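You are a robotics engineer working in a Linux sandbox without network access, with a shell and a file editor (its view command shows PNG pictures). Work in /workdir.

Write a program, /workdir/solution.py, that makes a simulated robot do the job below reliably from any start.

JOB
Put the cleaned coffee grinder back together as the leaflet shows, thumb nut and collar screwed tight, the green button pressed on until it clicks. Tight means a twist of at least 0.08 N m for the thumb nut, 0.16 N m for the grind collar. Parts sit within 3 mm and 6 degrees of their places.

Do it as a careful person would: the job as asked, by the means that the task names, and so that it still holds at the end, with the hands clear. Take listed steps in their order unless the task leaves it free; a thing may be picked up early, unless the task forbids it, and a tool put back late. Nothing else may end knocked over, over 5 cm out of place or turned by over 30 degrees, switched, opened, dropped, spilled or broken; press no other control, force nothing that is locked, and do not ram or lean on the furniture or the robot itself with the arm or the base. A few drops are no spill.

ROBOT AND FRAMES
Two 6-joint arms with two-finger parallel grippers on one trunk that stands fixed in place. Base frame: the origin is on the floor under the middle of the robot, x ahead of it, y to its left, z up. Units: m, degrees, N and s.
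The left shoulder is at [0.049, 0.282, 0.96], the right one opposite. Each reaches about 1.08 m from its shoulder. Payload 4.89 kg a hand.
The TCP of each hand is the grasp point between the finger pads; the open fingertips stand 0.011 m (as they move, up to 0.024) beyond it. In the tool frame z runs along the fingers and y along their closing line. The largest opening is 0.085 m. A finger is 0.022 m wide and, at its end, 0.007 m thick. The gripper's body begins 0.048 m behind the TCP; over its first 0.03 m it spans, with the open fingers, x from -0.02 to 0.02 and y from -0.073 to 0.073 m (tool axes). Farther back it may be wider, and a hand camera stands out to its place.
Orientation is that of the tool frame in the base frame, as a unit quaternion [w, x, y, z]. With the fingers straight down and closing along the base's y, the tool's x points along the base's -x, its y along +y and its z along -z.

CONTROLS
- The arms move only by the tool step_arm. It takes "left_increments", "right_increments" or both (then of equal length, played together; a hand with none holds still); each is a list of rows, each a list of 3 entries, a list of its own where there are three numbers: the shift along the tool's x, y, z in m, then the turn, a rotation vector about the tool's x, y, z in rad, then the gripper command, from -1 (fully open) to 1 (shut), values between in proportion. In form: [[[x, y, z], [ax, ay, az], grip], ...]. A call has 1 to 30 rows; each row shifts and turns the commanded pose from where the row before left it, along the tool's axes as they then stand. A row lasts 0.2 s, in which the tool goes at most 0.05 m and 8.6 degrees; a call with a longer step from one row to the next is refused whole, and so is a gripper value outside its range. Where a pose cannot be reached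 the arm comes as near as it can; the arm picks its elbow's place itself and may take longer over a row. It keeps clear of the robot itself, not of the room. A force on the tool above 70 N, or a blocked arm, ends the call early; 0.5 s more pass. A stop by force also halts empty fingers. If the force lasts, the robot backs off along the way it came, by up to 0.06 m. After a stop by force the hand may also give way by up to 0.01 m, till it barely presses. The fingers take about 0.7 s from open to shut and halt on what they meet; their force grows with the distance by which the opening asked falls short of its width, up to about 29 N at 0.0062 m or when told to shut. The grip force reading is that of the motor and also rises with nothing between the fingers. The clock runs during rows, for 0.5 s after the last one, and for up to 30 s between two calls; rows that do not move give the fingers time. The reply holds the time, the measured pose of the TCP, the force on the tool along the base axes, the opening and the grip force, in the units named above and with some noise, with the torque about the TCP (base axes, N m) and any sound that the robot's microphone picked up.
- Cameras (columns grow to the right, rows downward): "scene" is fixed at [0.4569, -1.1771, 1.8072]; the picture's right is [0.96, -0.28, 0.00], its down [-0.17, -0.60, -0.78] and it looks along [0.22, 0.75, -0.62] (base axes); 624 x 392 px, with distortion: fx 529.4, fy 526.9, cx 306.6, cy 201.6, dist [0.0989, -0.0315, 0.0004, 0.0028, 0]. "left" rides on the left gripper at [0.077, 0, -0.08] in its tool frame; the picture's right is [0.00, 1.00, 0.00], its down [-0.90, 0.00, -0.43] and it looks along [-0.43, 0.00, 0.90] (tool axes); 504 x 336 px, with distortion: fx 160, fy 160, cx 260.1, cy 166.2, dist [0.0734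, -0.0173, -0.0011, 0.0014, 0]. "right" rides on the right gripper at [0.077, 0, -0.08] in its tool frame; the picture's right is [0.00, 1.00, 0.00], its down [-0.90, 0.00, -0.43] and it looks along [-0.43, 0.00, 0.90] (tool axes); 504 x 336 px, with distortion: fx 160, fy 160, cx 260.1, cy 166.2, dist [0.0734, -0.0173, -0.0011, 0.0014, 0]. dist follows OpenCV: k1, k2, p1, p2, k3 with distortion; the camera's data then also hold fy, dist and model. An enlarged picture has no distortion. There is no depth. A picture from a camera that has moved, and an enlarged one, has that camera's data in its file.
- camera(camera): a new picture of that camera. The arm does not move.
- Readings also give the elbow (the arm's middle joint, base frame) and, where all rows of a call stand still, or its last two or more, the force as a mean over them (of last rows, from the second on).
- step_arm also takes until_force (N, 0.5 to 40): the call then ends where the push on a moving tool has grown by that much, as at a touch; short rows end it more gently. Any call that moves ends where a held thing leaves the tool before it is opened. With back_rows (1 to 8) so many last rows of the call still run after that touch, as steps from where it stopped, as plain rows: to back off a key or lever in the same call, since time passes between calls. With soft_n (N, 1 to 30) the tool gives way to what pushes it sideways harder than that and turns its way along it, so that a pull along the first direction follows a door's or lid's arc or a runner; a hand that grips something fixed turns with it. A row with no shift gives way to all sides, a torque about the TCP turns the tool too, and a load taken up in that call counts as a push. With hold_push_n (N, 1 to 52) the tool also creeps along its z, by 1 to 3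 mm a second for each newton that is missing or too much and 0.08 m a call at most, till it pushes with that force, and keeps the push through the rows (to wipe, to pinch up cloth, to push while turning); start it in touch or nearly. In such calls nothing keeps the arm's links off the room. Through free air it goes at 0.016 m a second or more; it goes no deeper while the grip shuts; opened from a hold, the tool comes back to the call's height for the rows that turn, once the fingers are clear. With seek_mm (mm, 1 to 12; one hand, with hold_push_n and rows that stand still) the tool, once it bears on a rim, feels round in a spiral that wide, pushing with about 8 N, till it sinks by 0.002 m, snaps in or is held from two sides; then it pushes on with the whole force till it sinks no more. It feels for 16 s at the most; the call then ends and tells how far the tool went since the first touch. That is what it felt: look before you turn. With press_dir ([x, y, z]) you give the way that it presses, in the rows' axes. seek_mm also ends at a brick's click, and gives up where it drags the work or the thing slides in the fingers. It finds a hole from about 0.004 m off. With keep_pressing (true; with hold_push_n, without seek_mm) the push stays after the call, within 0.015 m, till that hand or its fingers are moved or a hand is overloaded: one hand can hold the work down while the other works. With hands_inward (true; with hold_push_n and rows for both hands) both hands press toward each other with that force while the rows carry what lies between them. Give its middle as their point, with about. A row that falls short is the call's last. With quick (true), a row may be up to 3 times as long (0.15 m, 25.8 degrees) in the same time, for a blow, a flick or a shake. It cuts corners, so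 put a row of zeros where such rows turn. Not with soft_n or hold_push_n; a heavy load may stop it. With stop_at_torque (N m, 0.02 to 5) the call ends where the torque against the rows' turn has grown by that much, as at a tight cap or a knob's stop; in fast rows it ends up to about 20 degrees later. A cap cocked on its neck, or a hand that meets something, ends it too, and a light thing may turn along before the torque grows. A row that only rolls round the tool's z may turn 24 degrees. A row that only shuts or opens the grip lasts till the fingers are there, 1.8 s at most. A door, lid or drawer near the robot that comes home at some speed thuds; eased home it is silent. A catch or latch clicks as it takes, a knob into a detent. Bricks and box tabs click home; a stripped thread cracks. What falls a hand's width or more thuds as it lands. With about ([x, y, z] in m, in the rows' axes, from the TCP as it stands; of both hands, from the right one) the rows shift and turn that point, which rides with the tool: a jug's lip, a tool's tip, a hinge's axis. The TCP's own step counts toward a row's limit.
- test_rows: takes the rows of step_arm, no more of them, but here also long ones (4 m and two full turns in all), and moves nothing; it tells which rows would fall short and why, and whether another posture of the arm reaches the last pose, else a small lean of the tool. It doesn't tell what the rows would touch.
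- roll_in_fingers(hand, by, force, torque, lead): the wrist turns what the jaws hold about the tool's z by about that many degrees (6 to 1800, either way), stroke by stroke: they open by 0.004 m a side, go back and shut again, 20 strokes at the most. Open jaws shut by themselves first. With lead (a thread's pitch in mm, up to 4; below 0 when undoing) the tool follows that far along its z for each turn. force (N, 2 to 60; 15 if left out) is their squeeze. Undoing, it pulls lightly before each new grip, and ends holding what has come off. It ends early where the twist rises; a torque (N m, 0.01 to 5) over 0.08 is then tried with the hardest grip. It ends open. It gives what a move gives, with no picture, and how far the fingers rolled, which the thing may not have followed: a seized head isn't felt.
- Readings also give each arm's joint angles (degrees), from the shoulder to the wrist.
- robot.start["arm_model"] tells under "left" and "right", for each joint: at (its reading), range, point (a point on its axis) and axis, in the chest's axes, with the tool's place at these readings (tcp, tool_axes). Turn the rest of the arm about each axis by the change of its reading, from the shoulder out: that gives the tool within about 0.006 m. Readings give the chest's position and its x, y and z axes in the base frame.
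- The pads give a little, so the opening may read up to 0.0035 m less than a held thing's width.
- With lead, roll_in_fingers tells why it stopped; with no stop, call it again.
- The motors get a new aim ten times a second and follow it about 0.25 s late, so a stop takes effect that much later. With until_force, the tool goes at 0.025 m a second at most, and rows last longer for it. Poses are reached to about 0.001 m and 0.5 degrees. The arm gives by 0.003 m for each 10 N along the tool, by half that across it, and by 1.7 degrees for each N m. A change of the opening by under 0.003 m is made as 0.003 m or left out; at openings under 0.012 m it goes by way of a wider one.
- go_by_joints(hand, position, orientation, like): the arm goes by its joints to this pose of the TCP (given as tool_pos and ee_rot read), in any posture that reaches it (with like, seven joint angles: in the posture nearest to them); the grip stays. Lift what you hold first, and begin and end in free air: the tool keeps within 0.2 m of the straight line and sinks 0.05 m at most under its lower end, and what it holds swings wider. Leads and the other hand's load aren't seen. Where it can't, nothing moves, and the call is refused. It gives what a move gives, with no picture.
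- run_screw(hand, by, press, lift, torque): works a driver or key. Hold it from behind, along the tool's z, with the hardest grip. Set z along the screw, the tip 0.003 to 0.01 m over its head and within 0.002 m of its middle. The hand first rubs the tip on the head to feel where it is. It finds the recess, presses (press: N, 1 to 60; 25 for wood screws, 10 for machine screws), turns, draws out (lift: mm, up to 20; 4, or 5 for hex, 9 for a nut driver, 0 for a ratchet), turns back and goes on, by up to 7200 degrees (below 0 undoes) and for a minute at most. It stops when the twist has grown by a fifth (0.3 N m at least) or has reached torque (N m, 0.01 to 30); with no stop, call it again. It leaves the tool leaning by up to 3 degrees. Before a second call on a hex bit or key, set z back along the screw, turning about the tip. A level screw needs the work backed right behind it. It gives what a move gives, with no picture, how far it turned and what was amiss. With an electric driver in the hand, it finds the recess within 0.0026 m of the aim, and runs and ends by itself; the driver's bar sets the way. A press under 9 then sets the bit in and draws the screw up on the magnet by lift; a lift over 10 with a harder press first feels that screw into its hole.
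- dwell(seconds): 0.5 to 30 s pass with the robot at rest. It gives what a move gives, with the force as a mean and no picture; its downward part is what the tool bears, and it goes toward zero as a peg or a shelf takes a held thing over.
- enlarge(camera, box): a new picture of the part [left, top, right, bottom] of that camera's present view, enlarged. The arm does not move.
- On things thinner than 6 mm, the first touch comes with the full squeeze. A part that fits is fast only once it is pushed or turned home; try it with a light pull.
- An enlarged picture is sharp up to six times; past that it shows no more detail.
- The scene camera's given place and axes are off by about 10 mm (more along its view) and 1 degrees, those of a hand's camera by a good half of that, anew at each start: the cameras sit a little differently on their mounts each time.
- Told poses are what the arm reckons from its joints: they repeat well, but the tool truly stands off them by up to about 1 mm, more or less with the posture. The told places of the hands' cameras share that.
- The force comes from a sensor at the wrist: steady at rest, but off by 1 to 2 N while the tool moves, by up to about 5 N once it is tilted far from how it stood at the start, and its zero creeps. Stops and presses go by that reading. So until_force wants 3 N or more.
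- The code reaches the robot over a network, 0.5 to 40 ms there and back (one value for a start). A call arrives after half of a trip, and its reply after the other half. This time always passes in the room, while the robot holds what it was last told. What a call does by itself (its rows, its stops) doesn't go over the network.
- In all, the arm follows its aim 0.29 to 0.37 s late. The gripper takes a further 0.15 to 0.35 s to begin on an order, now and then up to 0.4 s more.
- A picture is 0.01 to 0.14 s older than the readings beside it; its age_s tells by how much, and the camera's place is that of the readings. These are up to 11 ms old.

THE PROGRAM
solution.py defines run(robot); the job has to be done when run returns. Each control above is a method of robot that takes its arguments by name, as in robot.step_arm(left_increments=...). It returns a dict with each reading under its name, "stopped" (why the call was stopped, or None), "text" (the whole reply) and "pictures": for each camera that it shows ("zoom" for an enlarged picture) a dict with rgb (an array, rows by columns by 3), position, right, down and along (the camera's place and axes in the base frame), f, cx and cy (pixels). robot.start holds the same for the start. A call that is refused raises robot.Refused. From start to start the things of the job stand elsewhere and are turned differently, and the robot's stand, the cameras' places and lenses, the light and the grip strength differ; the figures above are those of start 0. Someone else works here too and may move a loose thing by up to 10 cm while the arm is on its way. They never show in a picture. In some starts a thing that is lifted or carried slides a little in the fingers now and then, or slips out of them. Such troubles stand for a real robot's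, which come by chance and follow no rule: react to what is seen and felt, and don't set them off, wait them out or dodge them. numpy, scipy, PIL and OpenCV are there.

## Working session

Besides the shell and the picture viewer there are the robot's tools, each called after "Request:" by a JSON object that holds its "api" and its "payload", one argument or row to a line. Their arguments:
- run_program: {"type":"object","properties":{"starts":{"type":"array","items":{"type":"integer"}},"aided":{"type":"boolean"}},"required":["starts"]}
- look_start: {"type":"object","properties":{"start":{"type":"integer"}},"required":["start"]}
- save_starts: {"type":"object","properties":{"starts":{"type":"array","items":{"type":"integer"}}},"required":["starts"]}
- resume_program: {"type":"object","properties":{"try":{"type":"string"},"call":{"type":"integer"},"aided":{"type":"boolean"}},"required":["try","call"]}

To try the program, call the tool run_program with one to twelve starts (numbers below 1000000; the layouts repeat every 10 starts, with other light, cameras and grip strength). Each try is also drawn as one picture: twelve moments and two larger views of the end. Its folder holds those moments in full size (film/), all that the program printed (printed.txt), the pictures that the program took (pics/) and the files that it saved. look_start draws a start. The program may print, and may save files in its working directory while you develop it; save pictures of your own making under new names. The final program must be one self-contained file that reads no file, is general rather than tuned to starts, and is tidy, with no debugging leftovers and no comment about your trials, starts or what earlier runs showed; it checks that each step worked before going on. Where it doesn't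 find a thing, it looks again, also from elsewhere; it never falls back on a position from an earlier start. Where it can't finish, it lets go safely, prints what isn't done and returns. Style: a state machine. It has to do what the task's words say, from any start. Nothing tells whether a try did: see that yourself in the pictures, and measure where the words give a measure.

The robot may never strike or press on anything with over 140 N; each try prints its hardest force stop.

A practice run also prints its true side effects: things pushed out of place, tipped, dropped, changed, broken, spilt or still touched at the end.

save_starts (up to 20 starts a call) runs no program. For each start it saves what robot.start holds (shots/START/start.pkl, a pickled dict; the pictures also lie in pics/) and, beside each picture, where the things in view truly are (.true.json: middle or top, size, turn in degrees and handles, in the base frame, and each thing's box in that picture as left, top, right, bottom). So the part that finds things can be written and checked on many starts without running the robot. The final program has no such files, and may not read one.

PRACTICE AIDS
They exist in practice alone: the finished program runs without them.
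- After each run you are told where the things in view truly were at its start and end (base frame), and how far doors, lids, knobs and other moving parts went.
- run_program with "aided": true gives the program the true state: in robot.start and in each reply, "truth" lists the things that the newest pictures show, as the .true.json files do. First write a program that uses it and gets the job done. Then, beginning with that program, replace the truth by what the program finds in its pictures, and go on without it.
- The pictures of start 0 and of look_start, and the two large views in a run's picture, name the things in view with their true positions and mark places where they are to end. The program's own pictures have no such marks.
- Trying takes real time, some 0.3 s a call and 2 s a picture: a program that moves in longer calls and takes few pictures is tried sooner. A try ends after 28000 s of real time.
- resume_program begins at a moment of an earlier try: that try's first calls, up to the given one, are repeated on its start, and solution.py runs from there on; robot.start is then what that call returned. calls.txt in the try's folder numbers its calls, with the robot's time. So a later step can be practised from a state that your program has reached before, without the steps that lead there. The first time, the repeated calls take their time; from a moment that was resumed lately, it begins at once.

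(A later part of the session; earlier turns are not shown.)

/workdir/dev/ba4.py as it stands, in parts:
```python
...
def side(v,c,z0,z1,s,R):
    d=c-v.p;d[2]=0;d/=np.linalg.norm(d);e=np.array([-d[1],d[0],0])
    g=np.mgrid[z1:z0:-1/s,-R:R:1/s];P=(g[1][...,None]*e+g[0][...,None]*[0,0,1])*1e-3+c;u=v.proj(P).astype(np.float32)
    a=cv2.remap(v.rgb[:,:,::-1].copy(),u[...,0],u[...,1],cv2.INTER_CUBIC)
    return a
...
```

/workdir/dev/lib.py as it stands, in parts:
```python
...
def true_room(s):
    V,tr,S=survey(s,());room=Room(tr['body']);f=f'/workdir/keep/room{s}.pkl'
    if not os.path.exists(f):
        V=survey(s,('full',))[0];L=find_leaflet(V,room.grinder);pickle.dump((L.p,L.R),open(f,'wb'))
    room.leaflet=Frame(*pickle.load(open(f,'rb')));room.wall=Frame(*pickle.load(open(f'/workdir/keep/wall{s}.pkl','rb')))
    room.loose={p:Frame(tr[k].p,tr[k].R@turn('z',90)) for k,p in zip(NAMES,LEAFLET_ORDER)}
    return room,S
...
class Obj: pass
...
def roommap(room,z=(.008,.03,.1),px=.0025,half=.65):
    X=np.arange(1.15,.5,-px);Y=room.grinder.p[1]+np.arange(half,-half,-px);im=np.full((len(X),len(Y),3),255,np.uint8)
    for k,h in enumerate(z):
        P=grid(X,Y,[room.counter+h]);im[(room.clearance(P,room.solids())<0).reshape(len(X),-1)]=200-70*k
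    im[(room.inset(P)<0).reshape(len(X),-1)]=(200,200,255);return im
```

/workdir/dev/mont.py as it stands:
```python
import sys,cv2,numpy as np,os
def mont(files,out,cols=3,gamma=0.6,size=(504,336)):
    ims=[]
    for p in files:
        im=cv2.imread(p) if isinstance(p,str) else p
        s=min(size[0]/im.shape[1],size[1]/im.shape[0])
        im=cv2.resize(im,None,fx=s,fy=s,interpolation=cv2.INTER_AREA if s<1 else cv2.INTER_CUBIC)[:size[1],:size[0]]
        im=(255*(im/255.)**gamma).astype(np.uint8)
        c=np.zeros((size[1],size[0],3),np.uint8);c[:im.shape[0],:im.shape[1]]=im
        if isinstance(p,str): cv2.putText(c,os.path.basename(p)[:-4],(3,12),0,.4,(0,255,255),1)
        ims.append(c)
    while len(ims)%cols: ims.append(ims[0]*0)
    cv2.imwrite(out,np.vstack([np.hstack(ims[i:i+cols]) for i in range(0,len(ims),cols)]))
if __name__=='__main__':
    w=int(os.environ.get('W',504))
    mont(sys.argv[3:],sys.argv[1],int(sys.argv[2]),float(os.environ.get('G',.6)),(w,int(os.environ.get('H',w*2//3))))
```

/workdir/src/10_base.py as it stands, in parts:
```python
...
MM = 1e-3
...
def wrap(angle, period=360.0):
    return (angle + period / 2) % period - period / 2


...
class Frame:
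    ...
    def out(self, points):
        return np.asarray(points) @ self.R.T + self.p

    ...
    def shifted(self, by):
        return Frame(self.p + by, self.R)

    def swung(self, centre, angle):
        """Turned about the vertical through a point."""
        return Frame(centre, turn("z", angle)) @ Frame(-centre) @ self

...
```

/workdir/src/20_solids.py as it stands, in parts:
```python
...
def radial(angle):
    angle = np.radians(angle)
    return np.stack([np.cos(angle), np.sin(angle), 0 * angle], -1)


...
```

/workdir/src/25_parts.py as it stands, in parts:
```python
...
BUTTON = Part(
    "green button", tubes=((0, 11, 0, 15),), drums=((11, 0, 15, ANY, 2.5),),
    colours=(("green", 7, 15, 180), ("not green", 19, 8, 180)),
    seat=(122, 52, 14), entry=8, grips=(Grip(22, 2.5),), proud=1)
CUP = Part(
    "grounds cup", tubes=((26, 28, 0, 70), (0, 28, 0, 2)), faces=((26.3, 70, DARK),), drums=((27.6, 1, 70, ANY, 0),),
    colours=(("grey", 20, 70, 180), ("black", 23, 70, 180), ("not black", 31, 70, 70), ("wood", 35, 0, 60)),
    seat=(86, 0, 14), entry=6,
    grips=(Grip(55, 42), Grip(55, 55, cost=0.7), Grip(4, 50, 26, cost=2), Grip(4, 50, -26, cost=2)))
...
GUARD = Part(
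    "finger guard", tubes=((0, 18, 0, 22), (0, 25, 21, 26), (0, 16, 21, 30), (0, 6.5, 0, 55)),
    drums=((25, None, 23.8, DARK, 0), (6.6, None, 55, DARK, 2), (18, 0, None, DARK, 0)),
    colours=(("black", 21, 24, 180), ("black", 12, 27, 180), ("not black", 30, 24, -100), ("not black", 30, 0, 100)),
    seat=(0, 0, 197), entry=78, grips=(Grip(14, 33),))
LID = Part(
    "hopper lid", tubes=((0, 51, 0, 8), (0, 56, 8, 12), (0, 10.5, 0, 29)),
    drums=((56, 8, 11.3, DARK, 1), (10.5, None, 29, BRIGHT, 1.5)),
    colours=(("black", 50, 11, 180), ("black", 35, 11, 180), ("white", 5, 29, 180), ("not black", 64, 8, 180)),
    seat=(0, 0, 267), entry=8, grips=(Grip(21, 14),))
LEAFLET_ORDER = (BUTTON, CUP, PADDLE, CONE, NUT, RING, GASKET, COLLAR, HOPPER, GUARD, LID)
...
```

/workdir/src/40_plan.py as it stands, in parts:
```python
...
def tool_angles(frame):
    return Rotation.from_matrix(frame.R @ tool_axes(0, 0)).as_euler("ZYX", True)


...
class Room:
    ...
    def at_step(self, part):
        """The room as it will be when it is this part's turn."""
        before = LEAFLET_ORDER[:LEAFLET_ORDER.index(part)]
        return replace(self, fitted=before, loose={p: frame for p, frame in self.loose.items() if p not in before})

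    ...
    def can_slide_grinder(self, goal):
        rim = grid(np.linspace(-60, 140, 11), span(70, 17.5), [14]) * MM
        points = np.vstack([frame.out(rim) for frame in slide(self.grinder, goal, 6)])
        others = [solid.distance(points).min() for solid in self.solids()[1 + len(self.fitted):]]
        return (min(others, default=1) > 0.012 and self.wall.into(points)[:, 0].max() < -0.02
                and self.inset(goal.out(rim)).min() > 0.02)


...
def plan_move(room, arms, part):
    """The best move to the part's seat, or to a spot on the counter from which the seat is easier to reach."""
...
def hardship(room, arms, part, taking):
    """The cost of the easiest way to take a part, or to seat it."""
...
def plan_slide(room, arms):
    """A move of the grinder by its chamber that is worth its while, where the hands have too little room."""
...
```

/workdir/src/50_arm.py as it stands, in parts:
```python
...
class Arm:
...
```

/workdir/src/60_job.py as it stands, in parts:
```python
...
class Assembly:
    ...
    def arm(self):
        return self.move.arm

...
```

```bash
cd /workdir; cat dev/lib.py dev/sub.py dev/resume.py dev/pics.py dev/moves.py dev/t_plan.py; ls runs dev keep
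```

```text
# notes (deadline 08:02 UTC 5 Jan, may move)
Leaflet order: button(pin on base) , cup (slide between rails under spout), paddle, cone, nut(screw), ring burr (tabs in slots), gasket, collar(screw), hopper, guard, lid
UR5e arms, bases (0.06,+-0.42,0.96); reach is tight -> leaning grasps (about closing axis) + planner. Counter z=0.822. Body front = (sin yaw,-cos yaw); layouts 0,5,8,9 face away.
dev/mont.py OUT COLS files... (env W,G) makes montages. keep/003 = close-ups of all parts (start 1).
import glob,sys,os,pickle,time
exec(''.join(open(f).read() for f in sorted(glob.glob('/workdir/src/*.py'))))
sys.path.insert(0,'/workdir/dev')
from mont import mont
np.set_printoptions(precision=2,suppress=True,linewidth=190)
NOM=Frame(np.array([.077,0,-.08]),Rotation.from_matrix(np.array([[0,1,0],[-.9028,0,-.43],[-.43,0,.9028]]).T).as_matrix())
NAMES={'button':'start button','cup':'grounds cup','paddle':'paddle wheel','cone':'cone burr','nut':'thumb nut','ring':'ring burr','gasket':'gasket','collar':'grind collar','hopper':'bean hopper','guard':'finger guard','lid':'hopper lid'}
def draw(v,P,s=2,g=.6,col=(0,255,0)):
    a=(255*(np.clip(v.image[:,:,::-1],0,255)/255.)**g).astype(np.uint8);a=cv2.resize(a,None,fx=s,fy=s,interpolation=cv2.INTER_CUBIC)
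    for u in v.project(P) if len(P) else []: cv2.circle(a,tuple(np.round((np.clip(u,-99,9999)+.5)*s-.5).astype(int).tolist()),1,col,-1)
    return a
def survey(s,tags=('tile',)):
    D,T,S=pickle.load(open(f'/workdir/keep/s{s}.pkl','rb'));M=pickle.load(open('/workdir/keep/mounts.pkl','rb'));V=[]
    for d in D:
        h=d[1]
        if d[0] in tags:
            tool=Frame(np.array(d[3][h+'_tool_pos']),told_camera(d[2]).R@NOM.R.T)
            v=View(d[2],tool@Frame(*M[s,h]),[hand_solid(tool,.085)]);v.hand=h;v.tag=d[0];V.append(v)
    tr={k:Frame(np.r_[T[n]['centre'][:2],.822],turn('z',T[n]['yaw'])) for k,n in NAMES.items()}
    b=T['grinder body'];R=turn('z',b['yaw']-90);tr['body']=Frame(np.r_[b['centre'][:2],.822]-.04*R[:,0],R)
    b=T['leaflet'];tr['leaflet']=Frame(np.r_[b['centre'][:2],.822],turn('z',b['yaw']-90))
    return V,tr,S
def true_room(s):
    V,tr,S=survey(s,());room=Room(tr['body']);f=f'/workdir/keep/room{s}.pkl'
    if not os.path.exists(f):
        V=survey(s,('full',))[0];L=find_leaflet(V,room.grinder);pickle.dump((L.p,L.R),open(f,'wb'))
    room.leaflet=Frame(*pickle.load(open(f,'rb')));room.wall=Frame(*pickle.load(open(f'/workdir/keep/wall{s}.pkl','rb')))
    room.loose={p:Frame(tr[k].p,tr[k].R@turn('z',90)) for k,p in zip(NAMES,LEAFLET_ORDER)}
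    return room,S
exec(open('/workdir/dev/rec.py').read().split("_RESUME = None")[0].split("class _Rec")[0]+"\ndef _load"+open('/workdir/dev/rec.py').read().split("_RESUME = None")[0].split("def _load")[1])
class Obj: pass
def rec(run):
    return pickle.load(open(glob.glob(f'/workdir/runs/{run}*')[0]+'/rec.pkl','rb'))
def fake_job(R,data):
    rb=Obj();rb.start=R['start'];job=Obj();job.robot=rb;job.arms=[Arm(rb,'left'),Arm(rb,'right')];vars(job).update(_load(data,job));return job
def true_frames(T):
    tr={n:Frame(np.r_[t['centre'][:2],t['foot_top_z'][0]],turn('z',t['yaw'])) for n,t in T.items() if 'foot_top_z' in t}
    if 'start button' in tr: tr['green button']=tr['start button']
    b=T['grinder body'];R=turn('z',b['yaw']-90);tr['body']=Frame(np.r_[b['centre'][:2],.822]-.04*R[:,0],R);return tr
def rview(R,n):
    d=[v for v in R['views'] if v['n']==n][0];cam=Frame(*d['cam']);tool=cam@Frame(*d['mount']).inverse()
    v=View(dict(d['pic'],rgb=cv2.imdecode(d['pic']['rgb'],1)),cam,[hand_solid(tool,d['opening'])]);v.tool=tool;v.job=fake_job(R,d['job']);v.d=d
    v.truth=true_frames(d['truth']) if d['truth'] else None;return v
def overlay(v,edges,frame,s=1,g=.45):
    return draw(v,v.outline(edges,frame)[0],s,g)
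def roommap(room,z=(.008,.03,.1),px=.0025,half=.65):
    X=np.arange(1.15,.5,-px);Y=room.grinder.p[1]+np.arange(half,-half,-px);im=np.full((len(X),len(Y),3),255,np.uint8)
    for k,h in enumerate(z):
        P=grid(X,Y,[room.counter+h]);im[(room.clearance(P,room.solids())<0).reshape(len(X),-1)]=200-70*k
    im[(room.inset(P)<0).reshape(len(X),-1)]=(200,200,255);return im
def sub(f,a,b,n=1):
    f='/workdir/src/'+[x for x in __import__('os').listdir('/workdir/src') if x.startswith(str(f))][0]
    s=open(f).read();assert s.count(a)>=1,(f,a);assert n==0 or s.count(a)==1,('many',f,a);open(f,'w').write(s.replace(a,b))
def between(f,a,b,new):
    f='/workdir/src/'+[x for x in __import__('os').listdir('/workdir/src') if x.startswith(str(f))][0]
    s=open(f).read();i=s.index(a);j=s.index(b,i+1) if b else len(s);open(f,'w').write(s[:i]+new+s[j:])
"""resume.py RUN STATE PART [extra.py...] : builds a solution that resumes at the last such state (or STATE = call number)"""
import sys,pickle,zlib,base64,subprocess,glob
run=glob.glob(f'/workdir/runs/{sys.argv[1]}*')[0];R=pickle.load(open(run+'/rec.pkl','rb'))
S=[s for s in R['saves'] if s[0]==sys.argv[2] and (sys.argv[3] in s[1] or sys.argv[3]==str(s[4]))][0]
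blob=base64.b64encode(zlib.compress(pickle.dumps((R['start'],S[0],S[2],S[3],S[4])))).decode()
open('/tmp/res.py','w').write(f'_RESUME="{blob}"\n')
subprocess.run(['/workdir/dev/build.sh','dev/rec.py','/tmp/res.py']+sys.argv[4:])
print('try',run.split('/')[-1],'call',S[4])
import sys,pickle,glob,re,os,cv2
sys.path.insert(0,'/workdir/dev');from mont import mont
run=glob.glob(f'/workdir/runs/{sys.argv[1]}*')[0];R=pickle.load(open(run+'/rec.pkl','rb'));F=[]
for v in R['views']:
    if re.search(sys.argv[2],v['state']+f"#{v['n']}#"):
        im=cv2.imdecode(v['pic']['rgb'],1)[:,:,::-1].copy();cv2.putText(im,f"{v['n']} {v['state']}",(3,18),0,.6,(0,255,255),1);F.append(im)
W=int(os.environ.get('W',336));print(len(F));mont(F[:30],'/tmp/m.png',min(len(F),1520//W),float(os.environ.get('G',.6)),(W,W*2//3))
from lib import *
for run in sys.argv[1:]:
    R=rec(run);last={}
    for e in R['log']:
        r=e['reply']
        if 'left_tool_pos' in r: P=[np.array(r[h+'_tool_pos']) for h in('left','right')]
        for t in r.get('truth') or []:
            c=np.array(t['centre']);n=t['name']
            if n in last and np.linalg.norm(c-last[n][0])>.004 and not (n.split()[-1] in e['state'] and not e['state'].startswith(('approach','plan'))) and last[n][0][2]<.93:
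                print(run,n,last[n][1],'->',e['n'],e['state'],(c-last[n][0])/MM,'tilt',t.get('tilt'),'yaw',t.get('yaw',0)-last[n][2],'tcp dist',[round(np.linalg.norm(p-last[n][0]),2) for p in P])
            last[n]=(c,e['n'],t.get('yaw',0))
from lib import *
for s in map(int,sys.argv[1:]) if sys.argv[1:] else range(10):
    room,S=true_room(s);rb=Obj();rb.start=S;arms=[Arm(rb,'left'),Arm(rb,'right')];t=time.time();out=[]
    for k in range(3):
        p,m=plan_push(room,arms)
        if not m: break
        g=p.frames[-1];out.append(f'PUSH {m.arm.side} {-tool_angles(m.grasp)[1]:.0f} {p.point[:2]/MM} {len(p.frames)} {(g.p-room.grinder.p)[:2]/MM} {wrap(g.yaw-room.grinder.yaw):.0f} c={m.cost:.1f}');room.grinder=g
    t1=time.time()
    for part in LEAFLET_ORDER:
        r=room.at_step(part);m=plan_move(r,arms,part)
        out.append(f"{part.name.split()[-1] if 'burr' not in part.name else part.name[:4]}:{m.arm.side[0]}{-tool_angles(m.grasp)[1]:.0f}({m.cost:.1f}){'R' if m.spot else ''}" if m.arm else part.name+':NONE')
    print(s,round(t1-t),round(time.time()-t1),*out)
dev:
ba1.py
ba2.py
ba3.py
ba4.py
ba5.py
base.py
build.sh
collect.py
lib.py
mont.py
moves.py
off.py
pics.py
rec.py
resume.py
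stitch.py
sub.py
t_cal.py
t_col.py
t_fg.py
t_find.py
t_gr.py
t_plan.py
t_shift.py
t_tight.py
t_touch.py

keep:
003
d004.pkl
leaflet.png
mounts.pkl
room0.pkl
room1.pkl
room2.pkl
room3.pkl
room4.pkl
room5.pkl
room6.pkl
room7.pkl
room8.pkl
room9.pkl
s0.pkl
s1.pkl
s2.pkl
s3.pkl
s4.pkl
s5.pkl
s6.pkl
s7.pkl
s8.pkl
s9.pkl
src_012
wall0.pkl
wall1.pkl
wall2.pkl
wall3.pkl
wall4.pkl
wall5.pkl
wall6.pkl
wall7.pkl
wall8.pkl
wall9.pkl

runs:
002_start0
003_start1
004_start1
005_start0
005_start1
005_start2
005_start3
005_start4
005_start5
005_start6
005_start7
005_start8
005_start9
006_start3
007_start3
008_start3
009_start3
010_start9
011_start9
012_start2
012_start3
012_start9
013_start9
014_start9
```

View /workdir/start0/pics/000_scene.png

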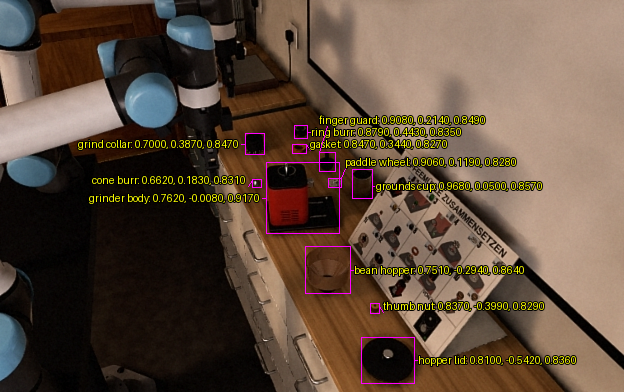

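View /workdir/keep/leaflet.png

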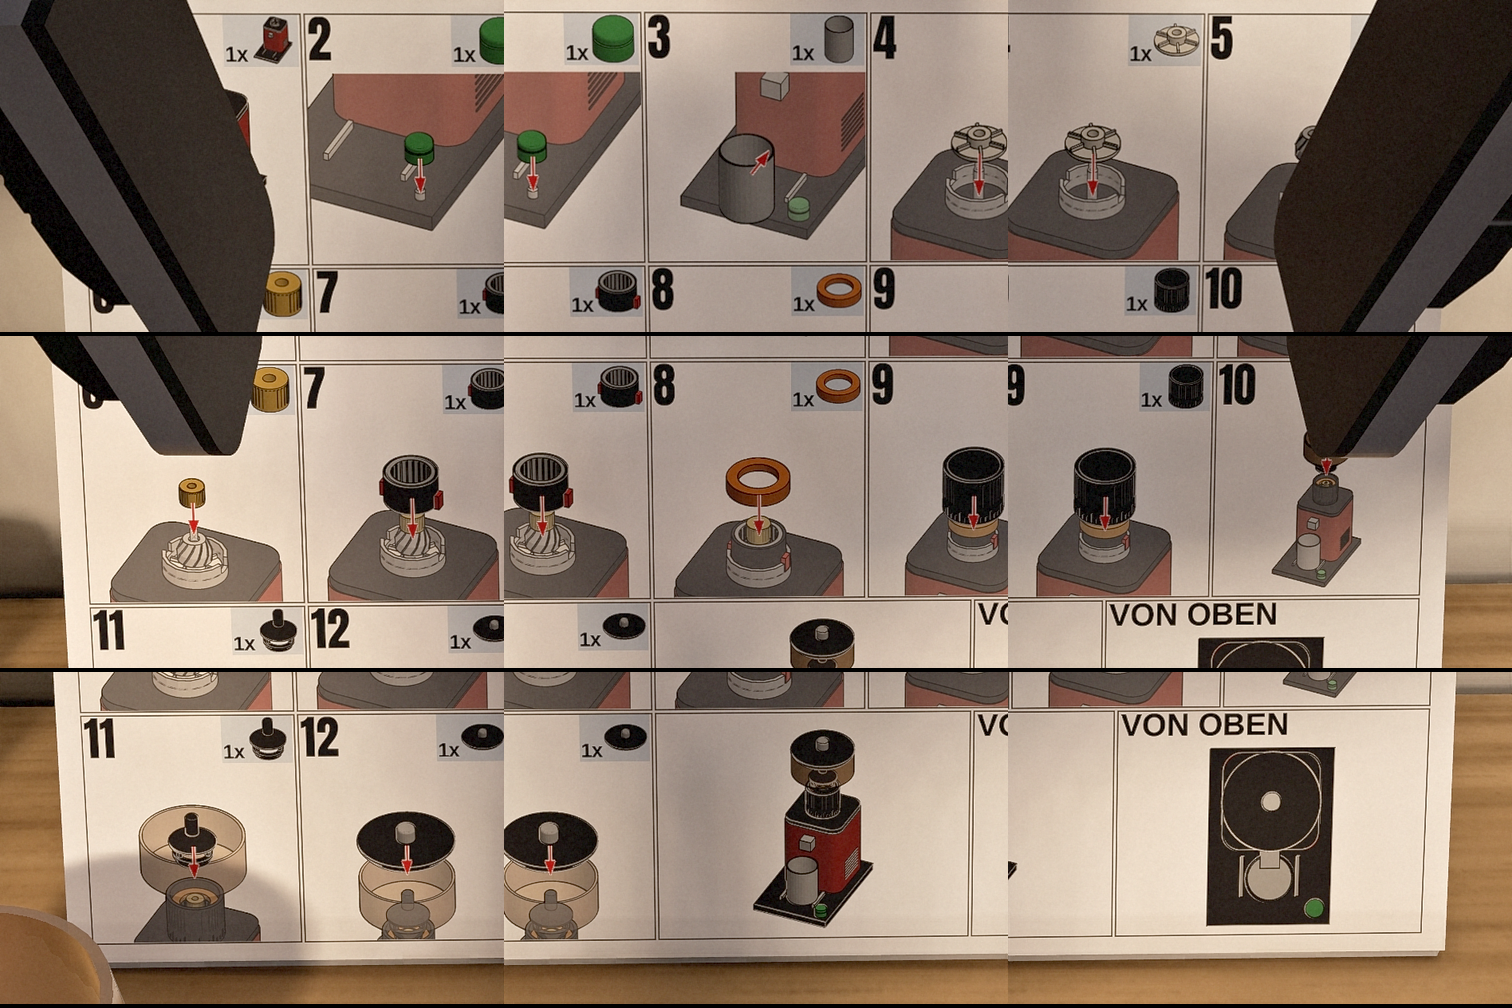

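```bash
cd /workdir && cat runs/012_start3/log.txt | cut -c1-260 | head -120; cat runs/014_start9/log.txt | cut -c1-260; ls runs/014_start9 /tmp/*.py
```

```text
[0] survey calibrated True
calibrated True
grinder [ 0.77 -0.11  0.82] 172.500823076312 0.8296019900497512
missing []
[18] make_room [18] plan ==== green button left [-112.5   10.     0. ] 0.08 None
[18] approach  seen [1.04 0.56 0.16] 0.97 0.0
[22] grasp  width 0.0216 [-0.01 -0.31  0.48] [0.23 0.41 0.62]
[26] carry [27] align  in hand [ 0.12 -0.06  0.24] [ 0.78  0.43 57.29] 0.98
 in hand [ 0.16 -0.08  0.13] 1.0
 grinder [-0.03  0.33 -0.76] -0.03 0.94
[30] seat  over [-0.24 -0.48 10.85]
   [34] stop: row 7 (left hand): touch
 down [-0.65 -0.43  2.35] [-0.3  0.1  0.5]
[34] press  press [-0.86 -0.24  2.26] [-0.37 -0.02  3.96]
 press [-0.7  -0.17  2.16] [ 0.46 -0.59  9.52]
 press [-1.12 -0.03  2.16] [-1.5   1.76 13.36]
 press [-1.19 -0.12  2.06] [-0.29  0.54 16.86]
   [39] >> heard: snap
 press [-0.96 -0.51  0.96] [-0.99  2.41 21.49]
[40] release [42] check  sits [-0.82 -0.22  1.14] 0.2 0.83
    truth xy [121.58  51.86] z [14. 29.] tilt 0 yaw 128 body [0.736, -0.103] -98.0
[43] plan ==== grounds cup left [-157.5   20.     0. ] 0.63 None
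[43] approach  seen [-94.12  12.56  -0.52] 0.87 0.0
[47] plan ==== grounds cup left [165.  20.   0.] 0.64 None
[47] approach  seen [ 0.49 -0.25  0.84] 0.8 0.0
[51] grasp  width 0.0553 [-0.01 -0.45  0.67] [-0.7  -0.33  0.78]
[55] carry [57] align  in hand [-0.34  0.02 -0.47] [-0.09 -0.36 57.3 ] 0.72
 in hand [-0.44 -0.37 -0.47] 0.68
 grinder [ 1.08 -0.57 -0.23] -0.13 0.95
[60] slide_in  low [29.83  0.47  2.14]
   [64] stop: row 24 (left hand): touch
 in [-1.78  0.94  0.84]
   [66] stop: row 5 (left hand): touch
 down [0.65 1.46 0.64]
[66] release [68] check  sits [-1.47 -0.04  2.08] 1.8 0.78
    truth xy [85.26  1.31] z [14. 84.] tilt 0 yaw -5 body [0.736, -0.103] -98.0
[69] plan ==== paddle wheel right [-135.   20.    0.] 0.69 None
[69] approach  seen [ 0.04 -0.56  0.35] 0.96 0.0
[74] grasp  width 0.0408 [-0.18  0.09  0.65] [0.33 0.06 0.29]
[78] carry [79] align  in hand [ 0.02 -0.02  0.05] [ 0.58  0.56 57.29] 0.94
 in hand [0.18 0.14 0.3 ] 0.95
 grinder [-0.71  0.05  0.62] -0.13 0.96
[82] seat  over [ 0.74  0.2  43.33]
 down [ 0.04  0.21 15.93] [-0.1  0.5  0.5]
[86] release [88] check  sits [0.23 0.04 1.57] 0.3 0.81
    truth xy [ 0.68 -0.48] z [150. 162.] tilt 0 yaw 39 body [0.736, -0.103] -98.0
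[89] plan ==== cone burr right [-60.  10.  -0.] 0.08 None
[89] approach  seen [1.17 0.6  0.32] 0.92 0.0
[92] grasp  width 0.0268 [ 0.01 -0.28  0.18] [-0.35  0.99 -0.39]
[96] carry [97] align  in hand [0.17 0.17 0.25] [ 0.11 -0.21 57.3 ] 0.98
 in hand [0.18 0.13 0.28] 0.98
 grinder [ 0.04 -0.23 -0.03] -0.01 0.86
[100] seat  over [-0.32  0.2  30.2 ]
 down [ 0.48 -0.5   5.4 ] [-0.1 -0.1 -0.3]
[104] release [106] check  sits [ 0.56 -0.69  0.63] 0.7 0.94
    truth xy [ 0.68 -0.48] z [162. 180.] tilt 0 yaw 33 body [0.736, -0.103] -98.0
[107] plan ==== thumb nut right [22.5  0.   0. ] 0.01 None
[107] approach  seen [0.46 0.06 0.27] 0.96 0.0
[110] grasp  width 0.0185 [1.02 0.15 0.17] [ 0.44 -0.77 -0.36]
[114] carry [115] align  in hand [ 0.18 -0.97  0.01] [-0.66 -0.18 57.3 ] 0.99
 in hand [-0.08 -1.06  0.16] 0.99
 grinder [0.01 0.18 0.59] 0.28 0.9
[118] seat  over [ 0.12 -0.63 13.43]
   [122] stop: row 6 (right hand): touch
 down [0.19 0.24 6.23] [ 0.9  0.1 -0.1]
[122] release [124] screw  stroke right 25 [172.49   0.     0.  ]
 grinder [ 0.08  0.2  -0.3 ] -0.19 0.89
 turned 180 [-0.7 -2.4  0.5] 0.03 0.0179 -0.5
 turned 360 [ 3.4 -1.9 -0.2] 0.02 0.0179 -0.5
 turned 541 [ 0.1  0.1 -0.2] 0.0 0.0179 -0.6
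 turned 721 [ 0.9  0.5 -0.2] 0.0 0.0179 -0.7
 turned 901 [ 0.4 -0.2 -0.7] 0.02 0.0179 -0.7
 turned 1081 [ 3.8 -1.5 -0.1] 0.01 0.0179 -0.5
 turned 1261 [5.6 2.  0.5] 0.02 0.0179 -0.6
 turned 1441 [ 0.6 -1.5 -0.3] 0.0 0.0179 -0.6
 turned 1621 [ 0.2 -0.2 -0.3] 0.01 0.0179 -0.5
 turned 1801 [ 0.7  0.3 -0.8] -0.01 0.0179 -0.5
 turned 1981 [ 3.4  0.4 -0.1] 0.02 0.0179 -0.3
   [175] stop: row 24 (right hand): the torque grew by the amount asked
 turned 2155 [ 0.1 -0.1 -0.1] -0.16 0.0179 -0.4
  twist 0.142 171.3 [ 0.27  0.95 -0.21]
  twist 0.132 169.8 [ 0.12  0.73 -0.36]
  twist 0.122 168.1 [ 0.35  0.47 -0.39]
  twist 0.292 167.0 [ 0.49  0.41 -0.26]
  twist 0.302 165.5 [ 0.03 -0.05 -0.35]
[200] check  sits [-0.26 -0.06  0.69] 0.3 0.97
    truth xy [ 0.68 -0.48] z [180. 194.] tilt 0 yaw 126 body [0.736, -0.103] -98.0
[201] plan ==== ring burr left [120.  20.   0.] 0.48 None
[201] approach  seen [0.95 0.55 0.09] 0.95 12.0
[205] plan ==== ring burr left [131.96  20.     0.  ] 0.5 None
[205] approach  seen [ 0.   -0.07 -0.11] 0.96 0.4
[208] grasp  width 0.0424 [ 0.52 -0.26  1.15] [ 0.03  0.12 -0.01]
[212] carry [213] align  in hand [-0.13  0.25 -0.24] [ 0.37 -0.19 57.3 ] 0.83
 in hand [ 0.07  0.12 -0.06] 0.82
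 grinder [-0.36  0.21 -0.8 ] 0.03 0.69
[216] seat  over [ 0.46 -0.74 39.22]
   [220] stop: row 22 (left hand): touch
 down [ 0.56 -0.45  0.82] [ 1.3 -1.3  2.4]
[220] release [222] check  sits [ 0.56 -0.18  0.88] 0.2 0.8
    truth xy [ 0.68 -0.48] z [158. 184.] tilt 0 yaw -180 body [0.736, -0.103] -98.0
[223] plan ==== gasket left [105.  20.   0.] 0.46 None
[223] approach  seen [ 0.93  0.97 -0.18] 0.95 0.0
[226] grasp  width 0.048 [ 0.54 -0.3   1.22] [-0.55 -0.2  -0.1 ]
[230] carry [231] align  in hand [-0.72  0.23 -5.88] [ 0.18 -0.23 57.3 ] 0.82
 in hand [-0.69  0.17 -5.77] 0.8
 grinder [ 0.1   0.03 -1.14] -0.26 0.64
[234] seat  over [-0.78  0.29 17.81]
 down [-0.52  1.07  4.01] [0.2 0.  5.1]
   [239] stop: row 5 (left hand): it sank and bears again, or is held from two sides
   [239] >> the left tool went since the first touch: [-0.0005, -0.0007, -0.0051]
 sought [-0.06  1.46 -1.1 ] [ 1.01 -0.58  6.76]
 down [0.04 1.82 1.8 ] [0.5 0.  1.1]
[240] release [242] check  sits [0.16 0.06 2.13] 0.1 0.93
    truth xy [ 0.68 -0.48] z [179. 190.] tilt 0 yaw 11 body [0.736, -0.103] -98.0
[243] plan ==== grind collar right [0. 0. 0.] 0.02 None
[243] approach  seen [ 0.98  1.04 -0.18] 0.96 0.0
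[247] grasp  width 0.0595 [ 0.41 -0.17  0.26] [-0.11 -0.31  0.55]
[251] carry [252] align  in hand [ 0.1  -0.32 -0.04] [ 0.2  -0.06 57.3 ] 0.72
 in hand [ 0.22 -0.36 -0.09] 0.73
 grinder [ 0.5  -0.49  1.52] 0.24 0.8
open [  0.05  -1.   174.15] 58 [ 0.06  0.85 -0.55] [-0.07 -0.04  0.  ] 0.0672 [40.28 -0.19 94.55] 59.0 0
tip [ -2.92  -1.51 173.85] 58 [ 0.31  0.88 -0.91] [-0.03  0.01  0.03] 0.0672 [40.28 -0.19 94.55] 59.0 0
tip [ -5.96  -0.55 173.55] 58 [ 0.66  1.05 -0.42] [-0.07  0.06  0.04] 0.0672 [40.28 -0.19 94.55] 59.0 0
tip [ -8.15  -1.76 173.75] 59 [ 2.96  1.33 -0.63] [-0.09 -0.04  0.01] 0.0676 [40.28 -0.19 94.55] 59.0 0
tip [ -9.02  -1.48 173.85] 59 [ 8.8   2.31 -1.44] [-0.04 -0.11  0.07] 0.0684 [40.28 -0.19 94.55] 59.0 0
tip [-11.48  -1.68 174.75] 59 [ 9.44  3.03 -0.49] [-0.07 -0.11  0.09] 0.0684 [39.42 -0.71 96.55] 59.0 1
tip [-14.17  -1.68 175.95] 59 [9.75 3.25 1.67] [-0.11 -0.21  0.08] 0.0684 [37.19 -0.89 97.55] 59.0 2
grip [  0.56  -1.27 173.65] 58 [6.82 2.61 0.95] [-0.1  -0.33 -0.19] 0.0508 [40.28 -0.19 94.55] 59.0 0
pull [ -1.17  -0.92 174.45] 59 [ 7.47  4.06 -9.45] [-0.07 -0.29  0.09] 0.0508 [38.9   0.15 95.55] 59.0 0
drag [-11.72  -0.89 179.15] 59 [ 8.15  2.22 -9.07] [-0.03 -0.4   0.06] 0.0508 [ 32.22  -0.4  100.55] 59.0 4
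drag [-24.44  -1.72 179.35] 59 [  7.62   2.42 -11.04] [-0.16 -0.28  0.07] 0.0512 [ 20.55  -0.47 101.55] 59.0 4
drag [-37.12  -1.46 179.15] 59 [  7.24   1.8  -12.04] [ 0.02 -0.2   0.06] 0.0512 [  7.52  -0.2  100.55] 59.0 4
side [-37.04   9.58 182.05] 58 [ 5.95 -4.47 -9.99] [-0.22 -0.19 -0.07] 0.0508 [  6.11   5.97 102.55] 59.0 4
side [-36.13  21.37 185.15] 58 [ 5.86 -4.76 -9.47] [-0.21 -0.21 -0.03] 0.0508 [  7.27  13.69 105.55] 59.0 8
turn [-46.97  21.11 185.45] 50 [  5.15  -4.55 -10.99] [-0.26 -0.25 -0.01] 0.0508 [ -6.07   6.76 105.55] 51.0 8
turn [-58.08  22.07 184.25] 42 [  2.79  -4.21 -13.25] [-0.15  0.02  0.  ] 0.05 [-21.67   5.47  99.55] 42.0 5
turn [-67.39  21.21 184.05] 35 [  2.53  -5.15 -11.  ] [-0.2  -0.16 -0.04] 0.05 [-33.3   -0.43  99.55] 35.0 5
let go [-67.71  19.62 183.35] 35 [-1.    0.19 -1.42] [-0.12 -0.09 -0.04] 0.0668 [-36.35  -6.96  94.55] 35.0 0
/tmp/h.py
/tmp/res.py
/tmp/x.py

runs/014_start9:
calls.txt
film
film.png
log.txt
pics
printed.txt
rec.pkl
solution.py
```

```bash
cd /workdir && cat > dev/t_plan.py <<'EOF'
from lib import *
for s in map(int,sys.argv[1:]) if sys.argv[1:] else range(10):
    room,S=true_room(s);rb=Obj();rb.start=S;arms=[Arm(rb,'left'),Arm(rb,'right')];t=time.time();out=[]
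    for k in range(2):
        m=plan_slide(room,arms)
        if not m.arm: break
        g=m.spot;out.append(f'SLIDE {m.arm.side} {-tool_angles(m.grasp)[1]:.0f} mid {(g.out((.04,0,0))-room.grinder.out((.04,0,0)))[:2]/MM} {wrap(g.yaw-room.grinder.yaw):.0f} c={m.cost:.1f}');room.grinder=g
    t1=time.time()
    for part in LEAFLET_ORDER:
        r=room.at_step(part);m=plan_move(r,arms,part)
        out.append(f"{part.name.split()[-1] if 'burr' not in part.name else part.name[:4]}:{m.arm.side[0]}{-tool_angles(m.grasp)[1]:.0f}({m.cost:.1f}){'R' if m.spot else ''}{'p' if m.grip.offset and part is CUP else ''}" if m.arm else part.name+':NONE')
    print(s,round(t1-t),round(time.time()-t1),*out)
EOF
cd dev && time python3 t_plan.py; cat /tmp/x.py | head -60
```

```text
0 0 7 button:l-10(0.3) cup:r-40(5.2)p wheel:l-10(0.1) cone:l-0(0.0) nut:r-0(0.0) ring:l-0(0.1) gasket:l-0(0.0) collar:l-0(0.0) hopper:r-0(0.0) guard:l-10(0.7) lid:r-10(0.1)
1 0 3 button:l-10(0.1) cup:l-30(1.2) wheel:l-20(0.5) cone:r-10(0.1) nut:r-10(0.1) ring:l-20(0.5) gasket:l-20(0.5) collar:l-20(0.7) hopper:r-10(0.1) guard:l-30(7.0)R lid:r-20(0.5)
2 0 3 button:l-10(0.1) cup:l-30(1.2) wheel:r-20(0.5) cone:r-20(0.5) nut:r-20(0.5) ring:l-30(1.3) gasket:l-40(3.6) collar:l-30(1.2) hopper:r-20(0.5) guard:l-0(6.2)R lid:r-30(1.2)
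3 0 1 button:l-10(0.1) cup:l-20(0.6) wheel:r-20(0.6) cone:r-10(0.1) nut:r-0(0.0) ring:l-20(0.5) gasket:l-20(0.5) collar:r-0(0.0) hopper:r-0(0.0) guard:l-20(3.3) lid:r-10(0.1)
4 0 1 button:l-10(0.1) cup:l-20(0.6) wheel:l20(1.4) cone:l-0(0.0) nut:r-40(2.2) ring:l-0(0.1) gasket:l-0(0.0) collar:l-0(0.0) hopper:l-0(0.0) guard:l-10(0.7) lid:l-10(0.1)
5 0 1 button:r-0(0.4) cup:r10(1.5) wheel:r-10(0.1) cone:r-30(1.2) nut:r20(0.9) ring:r-10(0.2) gasket:l-40(3.3) collar:l-30(1.6) hopper:r-0(0.0) guard:r-10(0.7) lid:r-0(0.0)
6 5 1 SLIDE left -10 mid [-24.75  24.75] 0 c=8.0 button:l-10(0.1) cup:l-20(0.6) wheel:r30(3.5) cone:l20(0.8) nut:l-0(0.0) ring:l-0(0.1) gasket:l-0(0.0) collar:l-20(0.8) hopper:l-0(0.0) guard:l-10(0.7) lid:r-30(1.2)
7 0 3 button:r-10(0.1) cup:l-20(0.7) wheel:r-20(0.5) cone:r-10(0.1) nut:r-10(0.1) ring:r10(0.5) gasket:l-40(2.6) collar:l-30(1.2) hopper:r-20(0.5) guard:l-0(5.8)R lid:r-20(0.5)
8 0 3 button:l-10(0.1) cup:l-30(5.0)p wheel:l-0(0.0) cone:l-0(0.0) nut:l10(0.4) ring:l-0(0.1) gasket:l-0(0.0) collar:l-0(0.0) hopper:l-0(0.0) guard:l-0(0.7) lid:l-30(1.2)
9 7 6 SLIDE right 20 mid [-54.6   43.83] -22 c=9.5 button:r-30(2.0) cup:l-0(5.8)R wheel:l-0(0.0) cone:l-0(0.0) nut:r-20(0.5) ring:l-0(0.1) gasket:l-0(0.0) collar:l10(0.3) hopper:l-0(0.0) guard:l-10(0.7) lid:r-30(1.2)
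def _HOOK(job):
    room=job.room;G=room.grinder;arm=job.arms[1];job.move=Move(0,arm)
    def rep(t):
        b=job.robot.truth['grinder body'];print(t,G.into(arm.pose.p)/MM,round(tool_angles(arm.pose)[0]),arm.force@G.R,arm.read('wrist_torque')@G.R,arm.opening,G.into(b['centre'])/MM,b['yaw'],b['tilt'])
    job.park(arm)
    goal=G@Frame(R=turn('z',90))@grasp_frame(Grip(51,151.5),20)
    arm.set_fingers(.067);job.travel(arm,goal.shifted(.05*UP));arm.go(goal,.005,rest=2,until_force=6);rep('open')
    for i in range(6): arm.shift(-.003*G.R[:,0],.002,rest=2);rep('tip')
    arm.go(goal,.002,rest=2);arm.set_fingers(0);rep('grip')
    up=(arm.pose.R[2]).tolist()
    arm.follow([],rest=6,hold_push_n=11,press_dir=up);rep('pull')
    for i in range(3): arm.shift(-.012*G.R[:,0],.002,rest=2,hold_push_n=11,press_dir=up);rep('drag')
    for i in range(2): arm.shift(.012*G.R[:,1],.002,rest=2,hold_push_n=11,press_dir=up);rep('side')
    for i in range(3): arm.go(arm.pose.swung(arm.pose.p,-8).shifted(-.01*G.R[:,0]),.002,rest=2,hold_push_n=11,press_dir=up);rep('turn')
    arm.set_fingers(.067);rep('let go')
real	0m45.209s
user	0m45.268s
sys	0m0.076s
```

```bash
cd /workdir/dev && cat > /tmp/t9.py <<'EOF'
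import sys;sys.path.insert(0,'/workdir/dev')
from lib import *
room,S=true_room(9);rb=Obj();rb.start=S;arms=[Arm(rb,'left'),Arm(rb,'right')]
mid=room.grinder.out((.04,0,0));res=[]
for a in (0,-13,13,-26,26):
  for r in (0,.022,.044):
    for d in range(0,360,30) if r else [0]:
        g=room.grinder.swung(mid,a).shifted(r*radial(d))
        if not room.can_slide_grinder(g): continue
        R=replace(room,grinder=g);h=[hardship(R,arms,p,False) for p in (BUTTON,CUP,GUARD,LID)]
        res.append((sum(h),a,r,d,np.round(h,1)))
for r in sorted(res,key=lambda x:x[0])[:12]: print(r)
cv2.imwrite('/tmp/m.png',cv2.resize(roommap(room),None,fx=2,fy=2))
EOF
time python3 /tmp/t9.py
```

```text
(np.float64(22.08106223443884), 26, 0.044, 150, array([ 1.2, 20. ,  0.7,  0.2]))
(np.float64(22.324803266312063), 26, 0.044, 180, array([ 1.2, 20. ,  0.8,  0.3]))
(np.float64(22.57566022846431), 26, 0.044, 120, array([ 1.2, 20. ,  0.9,  0.4]))
(np.float64(23.09296298249544), 13, 0.044, 150, array([ 2.2, 20. ,  0.7,  0.1]))
(np.float64(23.165623777394988), 13, 0.044, 180, array([ 2.2, 20. ,  0.7,  0.2]))
(np.float64(23.472492906187533), 26, 0.044, 210, array([ 1.2, 20. ,  1.8,  0.5]))
(np.float64(23.597781584830702), 26, 0.022, 150, array([ 1.3, 20. ,  1.8,  0.5]))
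(np.float64(23.597781584830702), 26, 0.022, 180, array([ 1.3, 20. ,  1.8,  0.5]))
(np.float64(23.629033935308176), 26, 0.022, 210, array([ 1.4, 20. ,  1.8,  0.5]))
(np.float64(23.638366835592084), 26, 0.022, 120, array([ 1.4, 20. ,  1.8,  0.5]))
(np.float64(23.81766799230815), 13, 0.044, 120, array([ 2.6, 20. ,  0.8,  0.4]))
(np.float64(23.971568895885248), 26, 0.044, 90, array([ 1.7, 20. ,  1.8,  0.5]))
real	0m17.295s
user	0m17.659s
sys	0m0.092s
```

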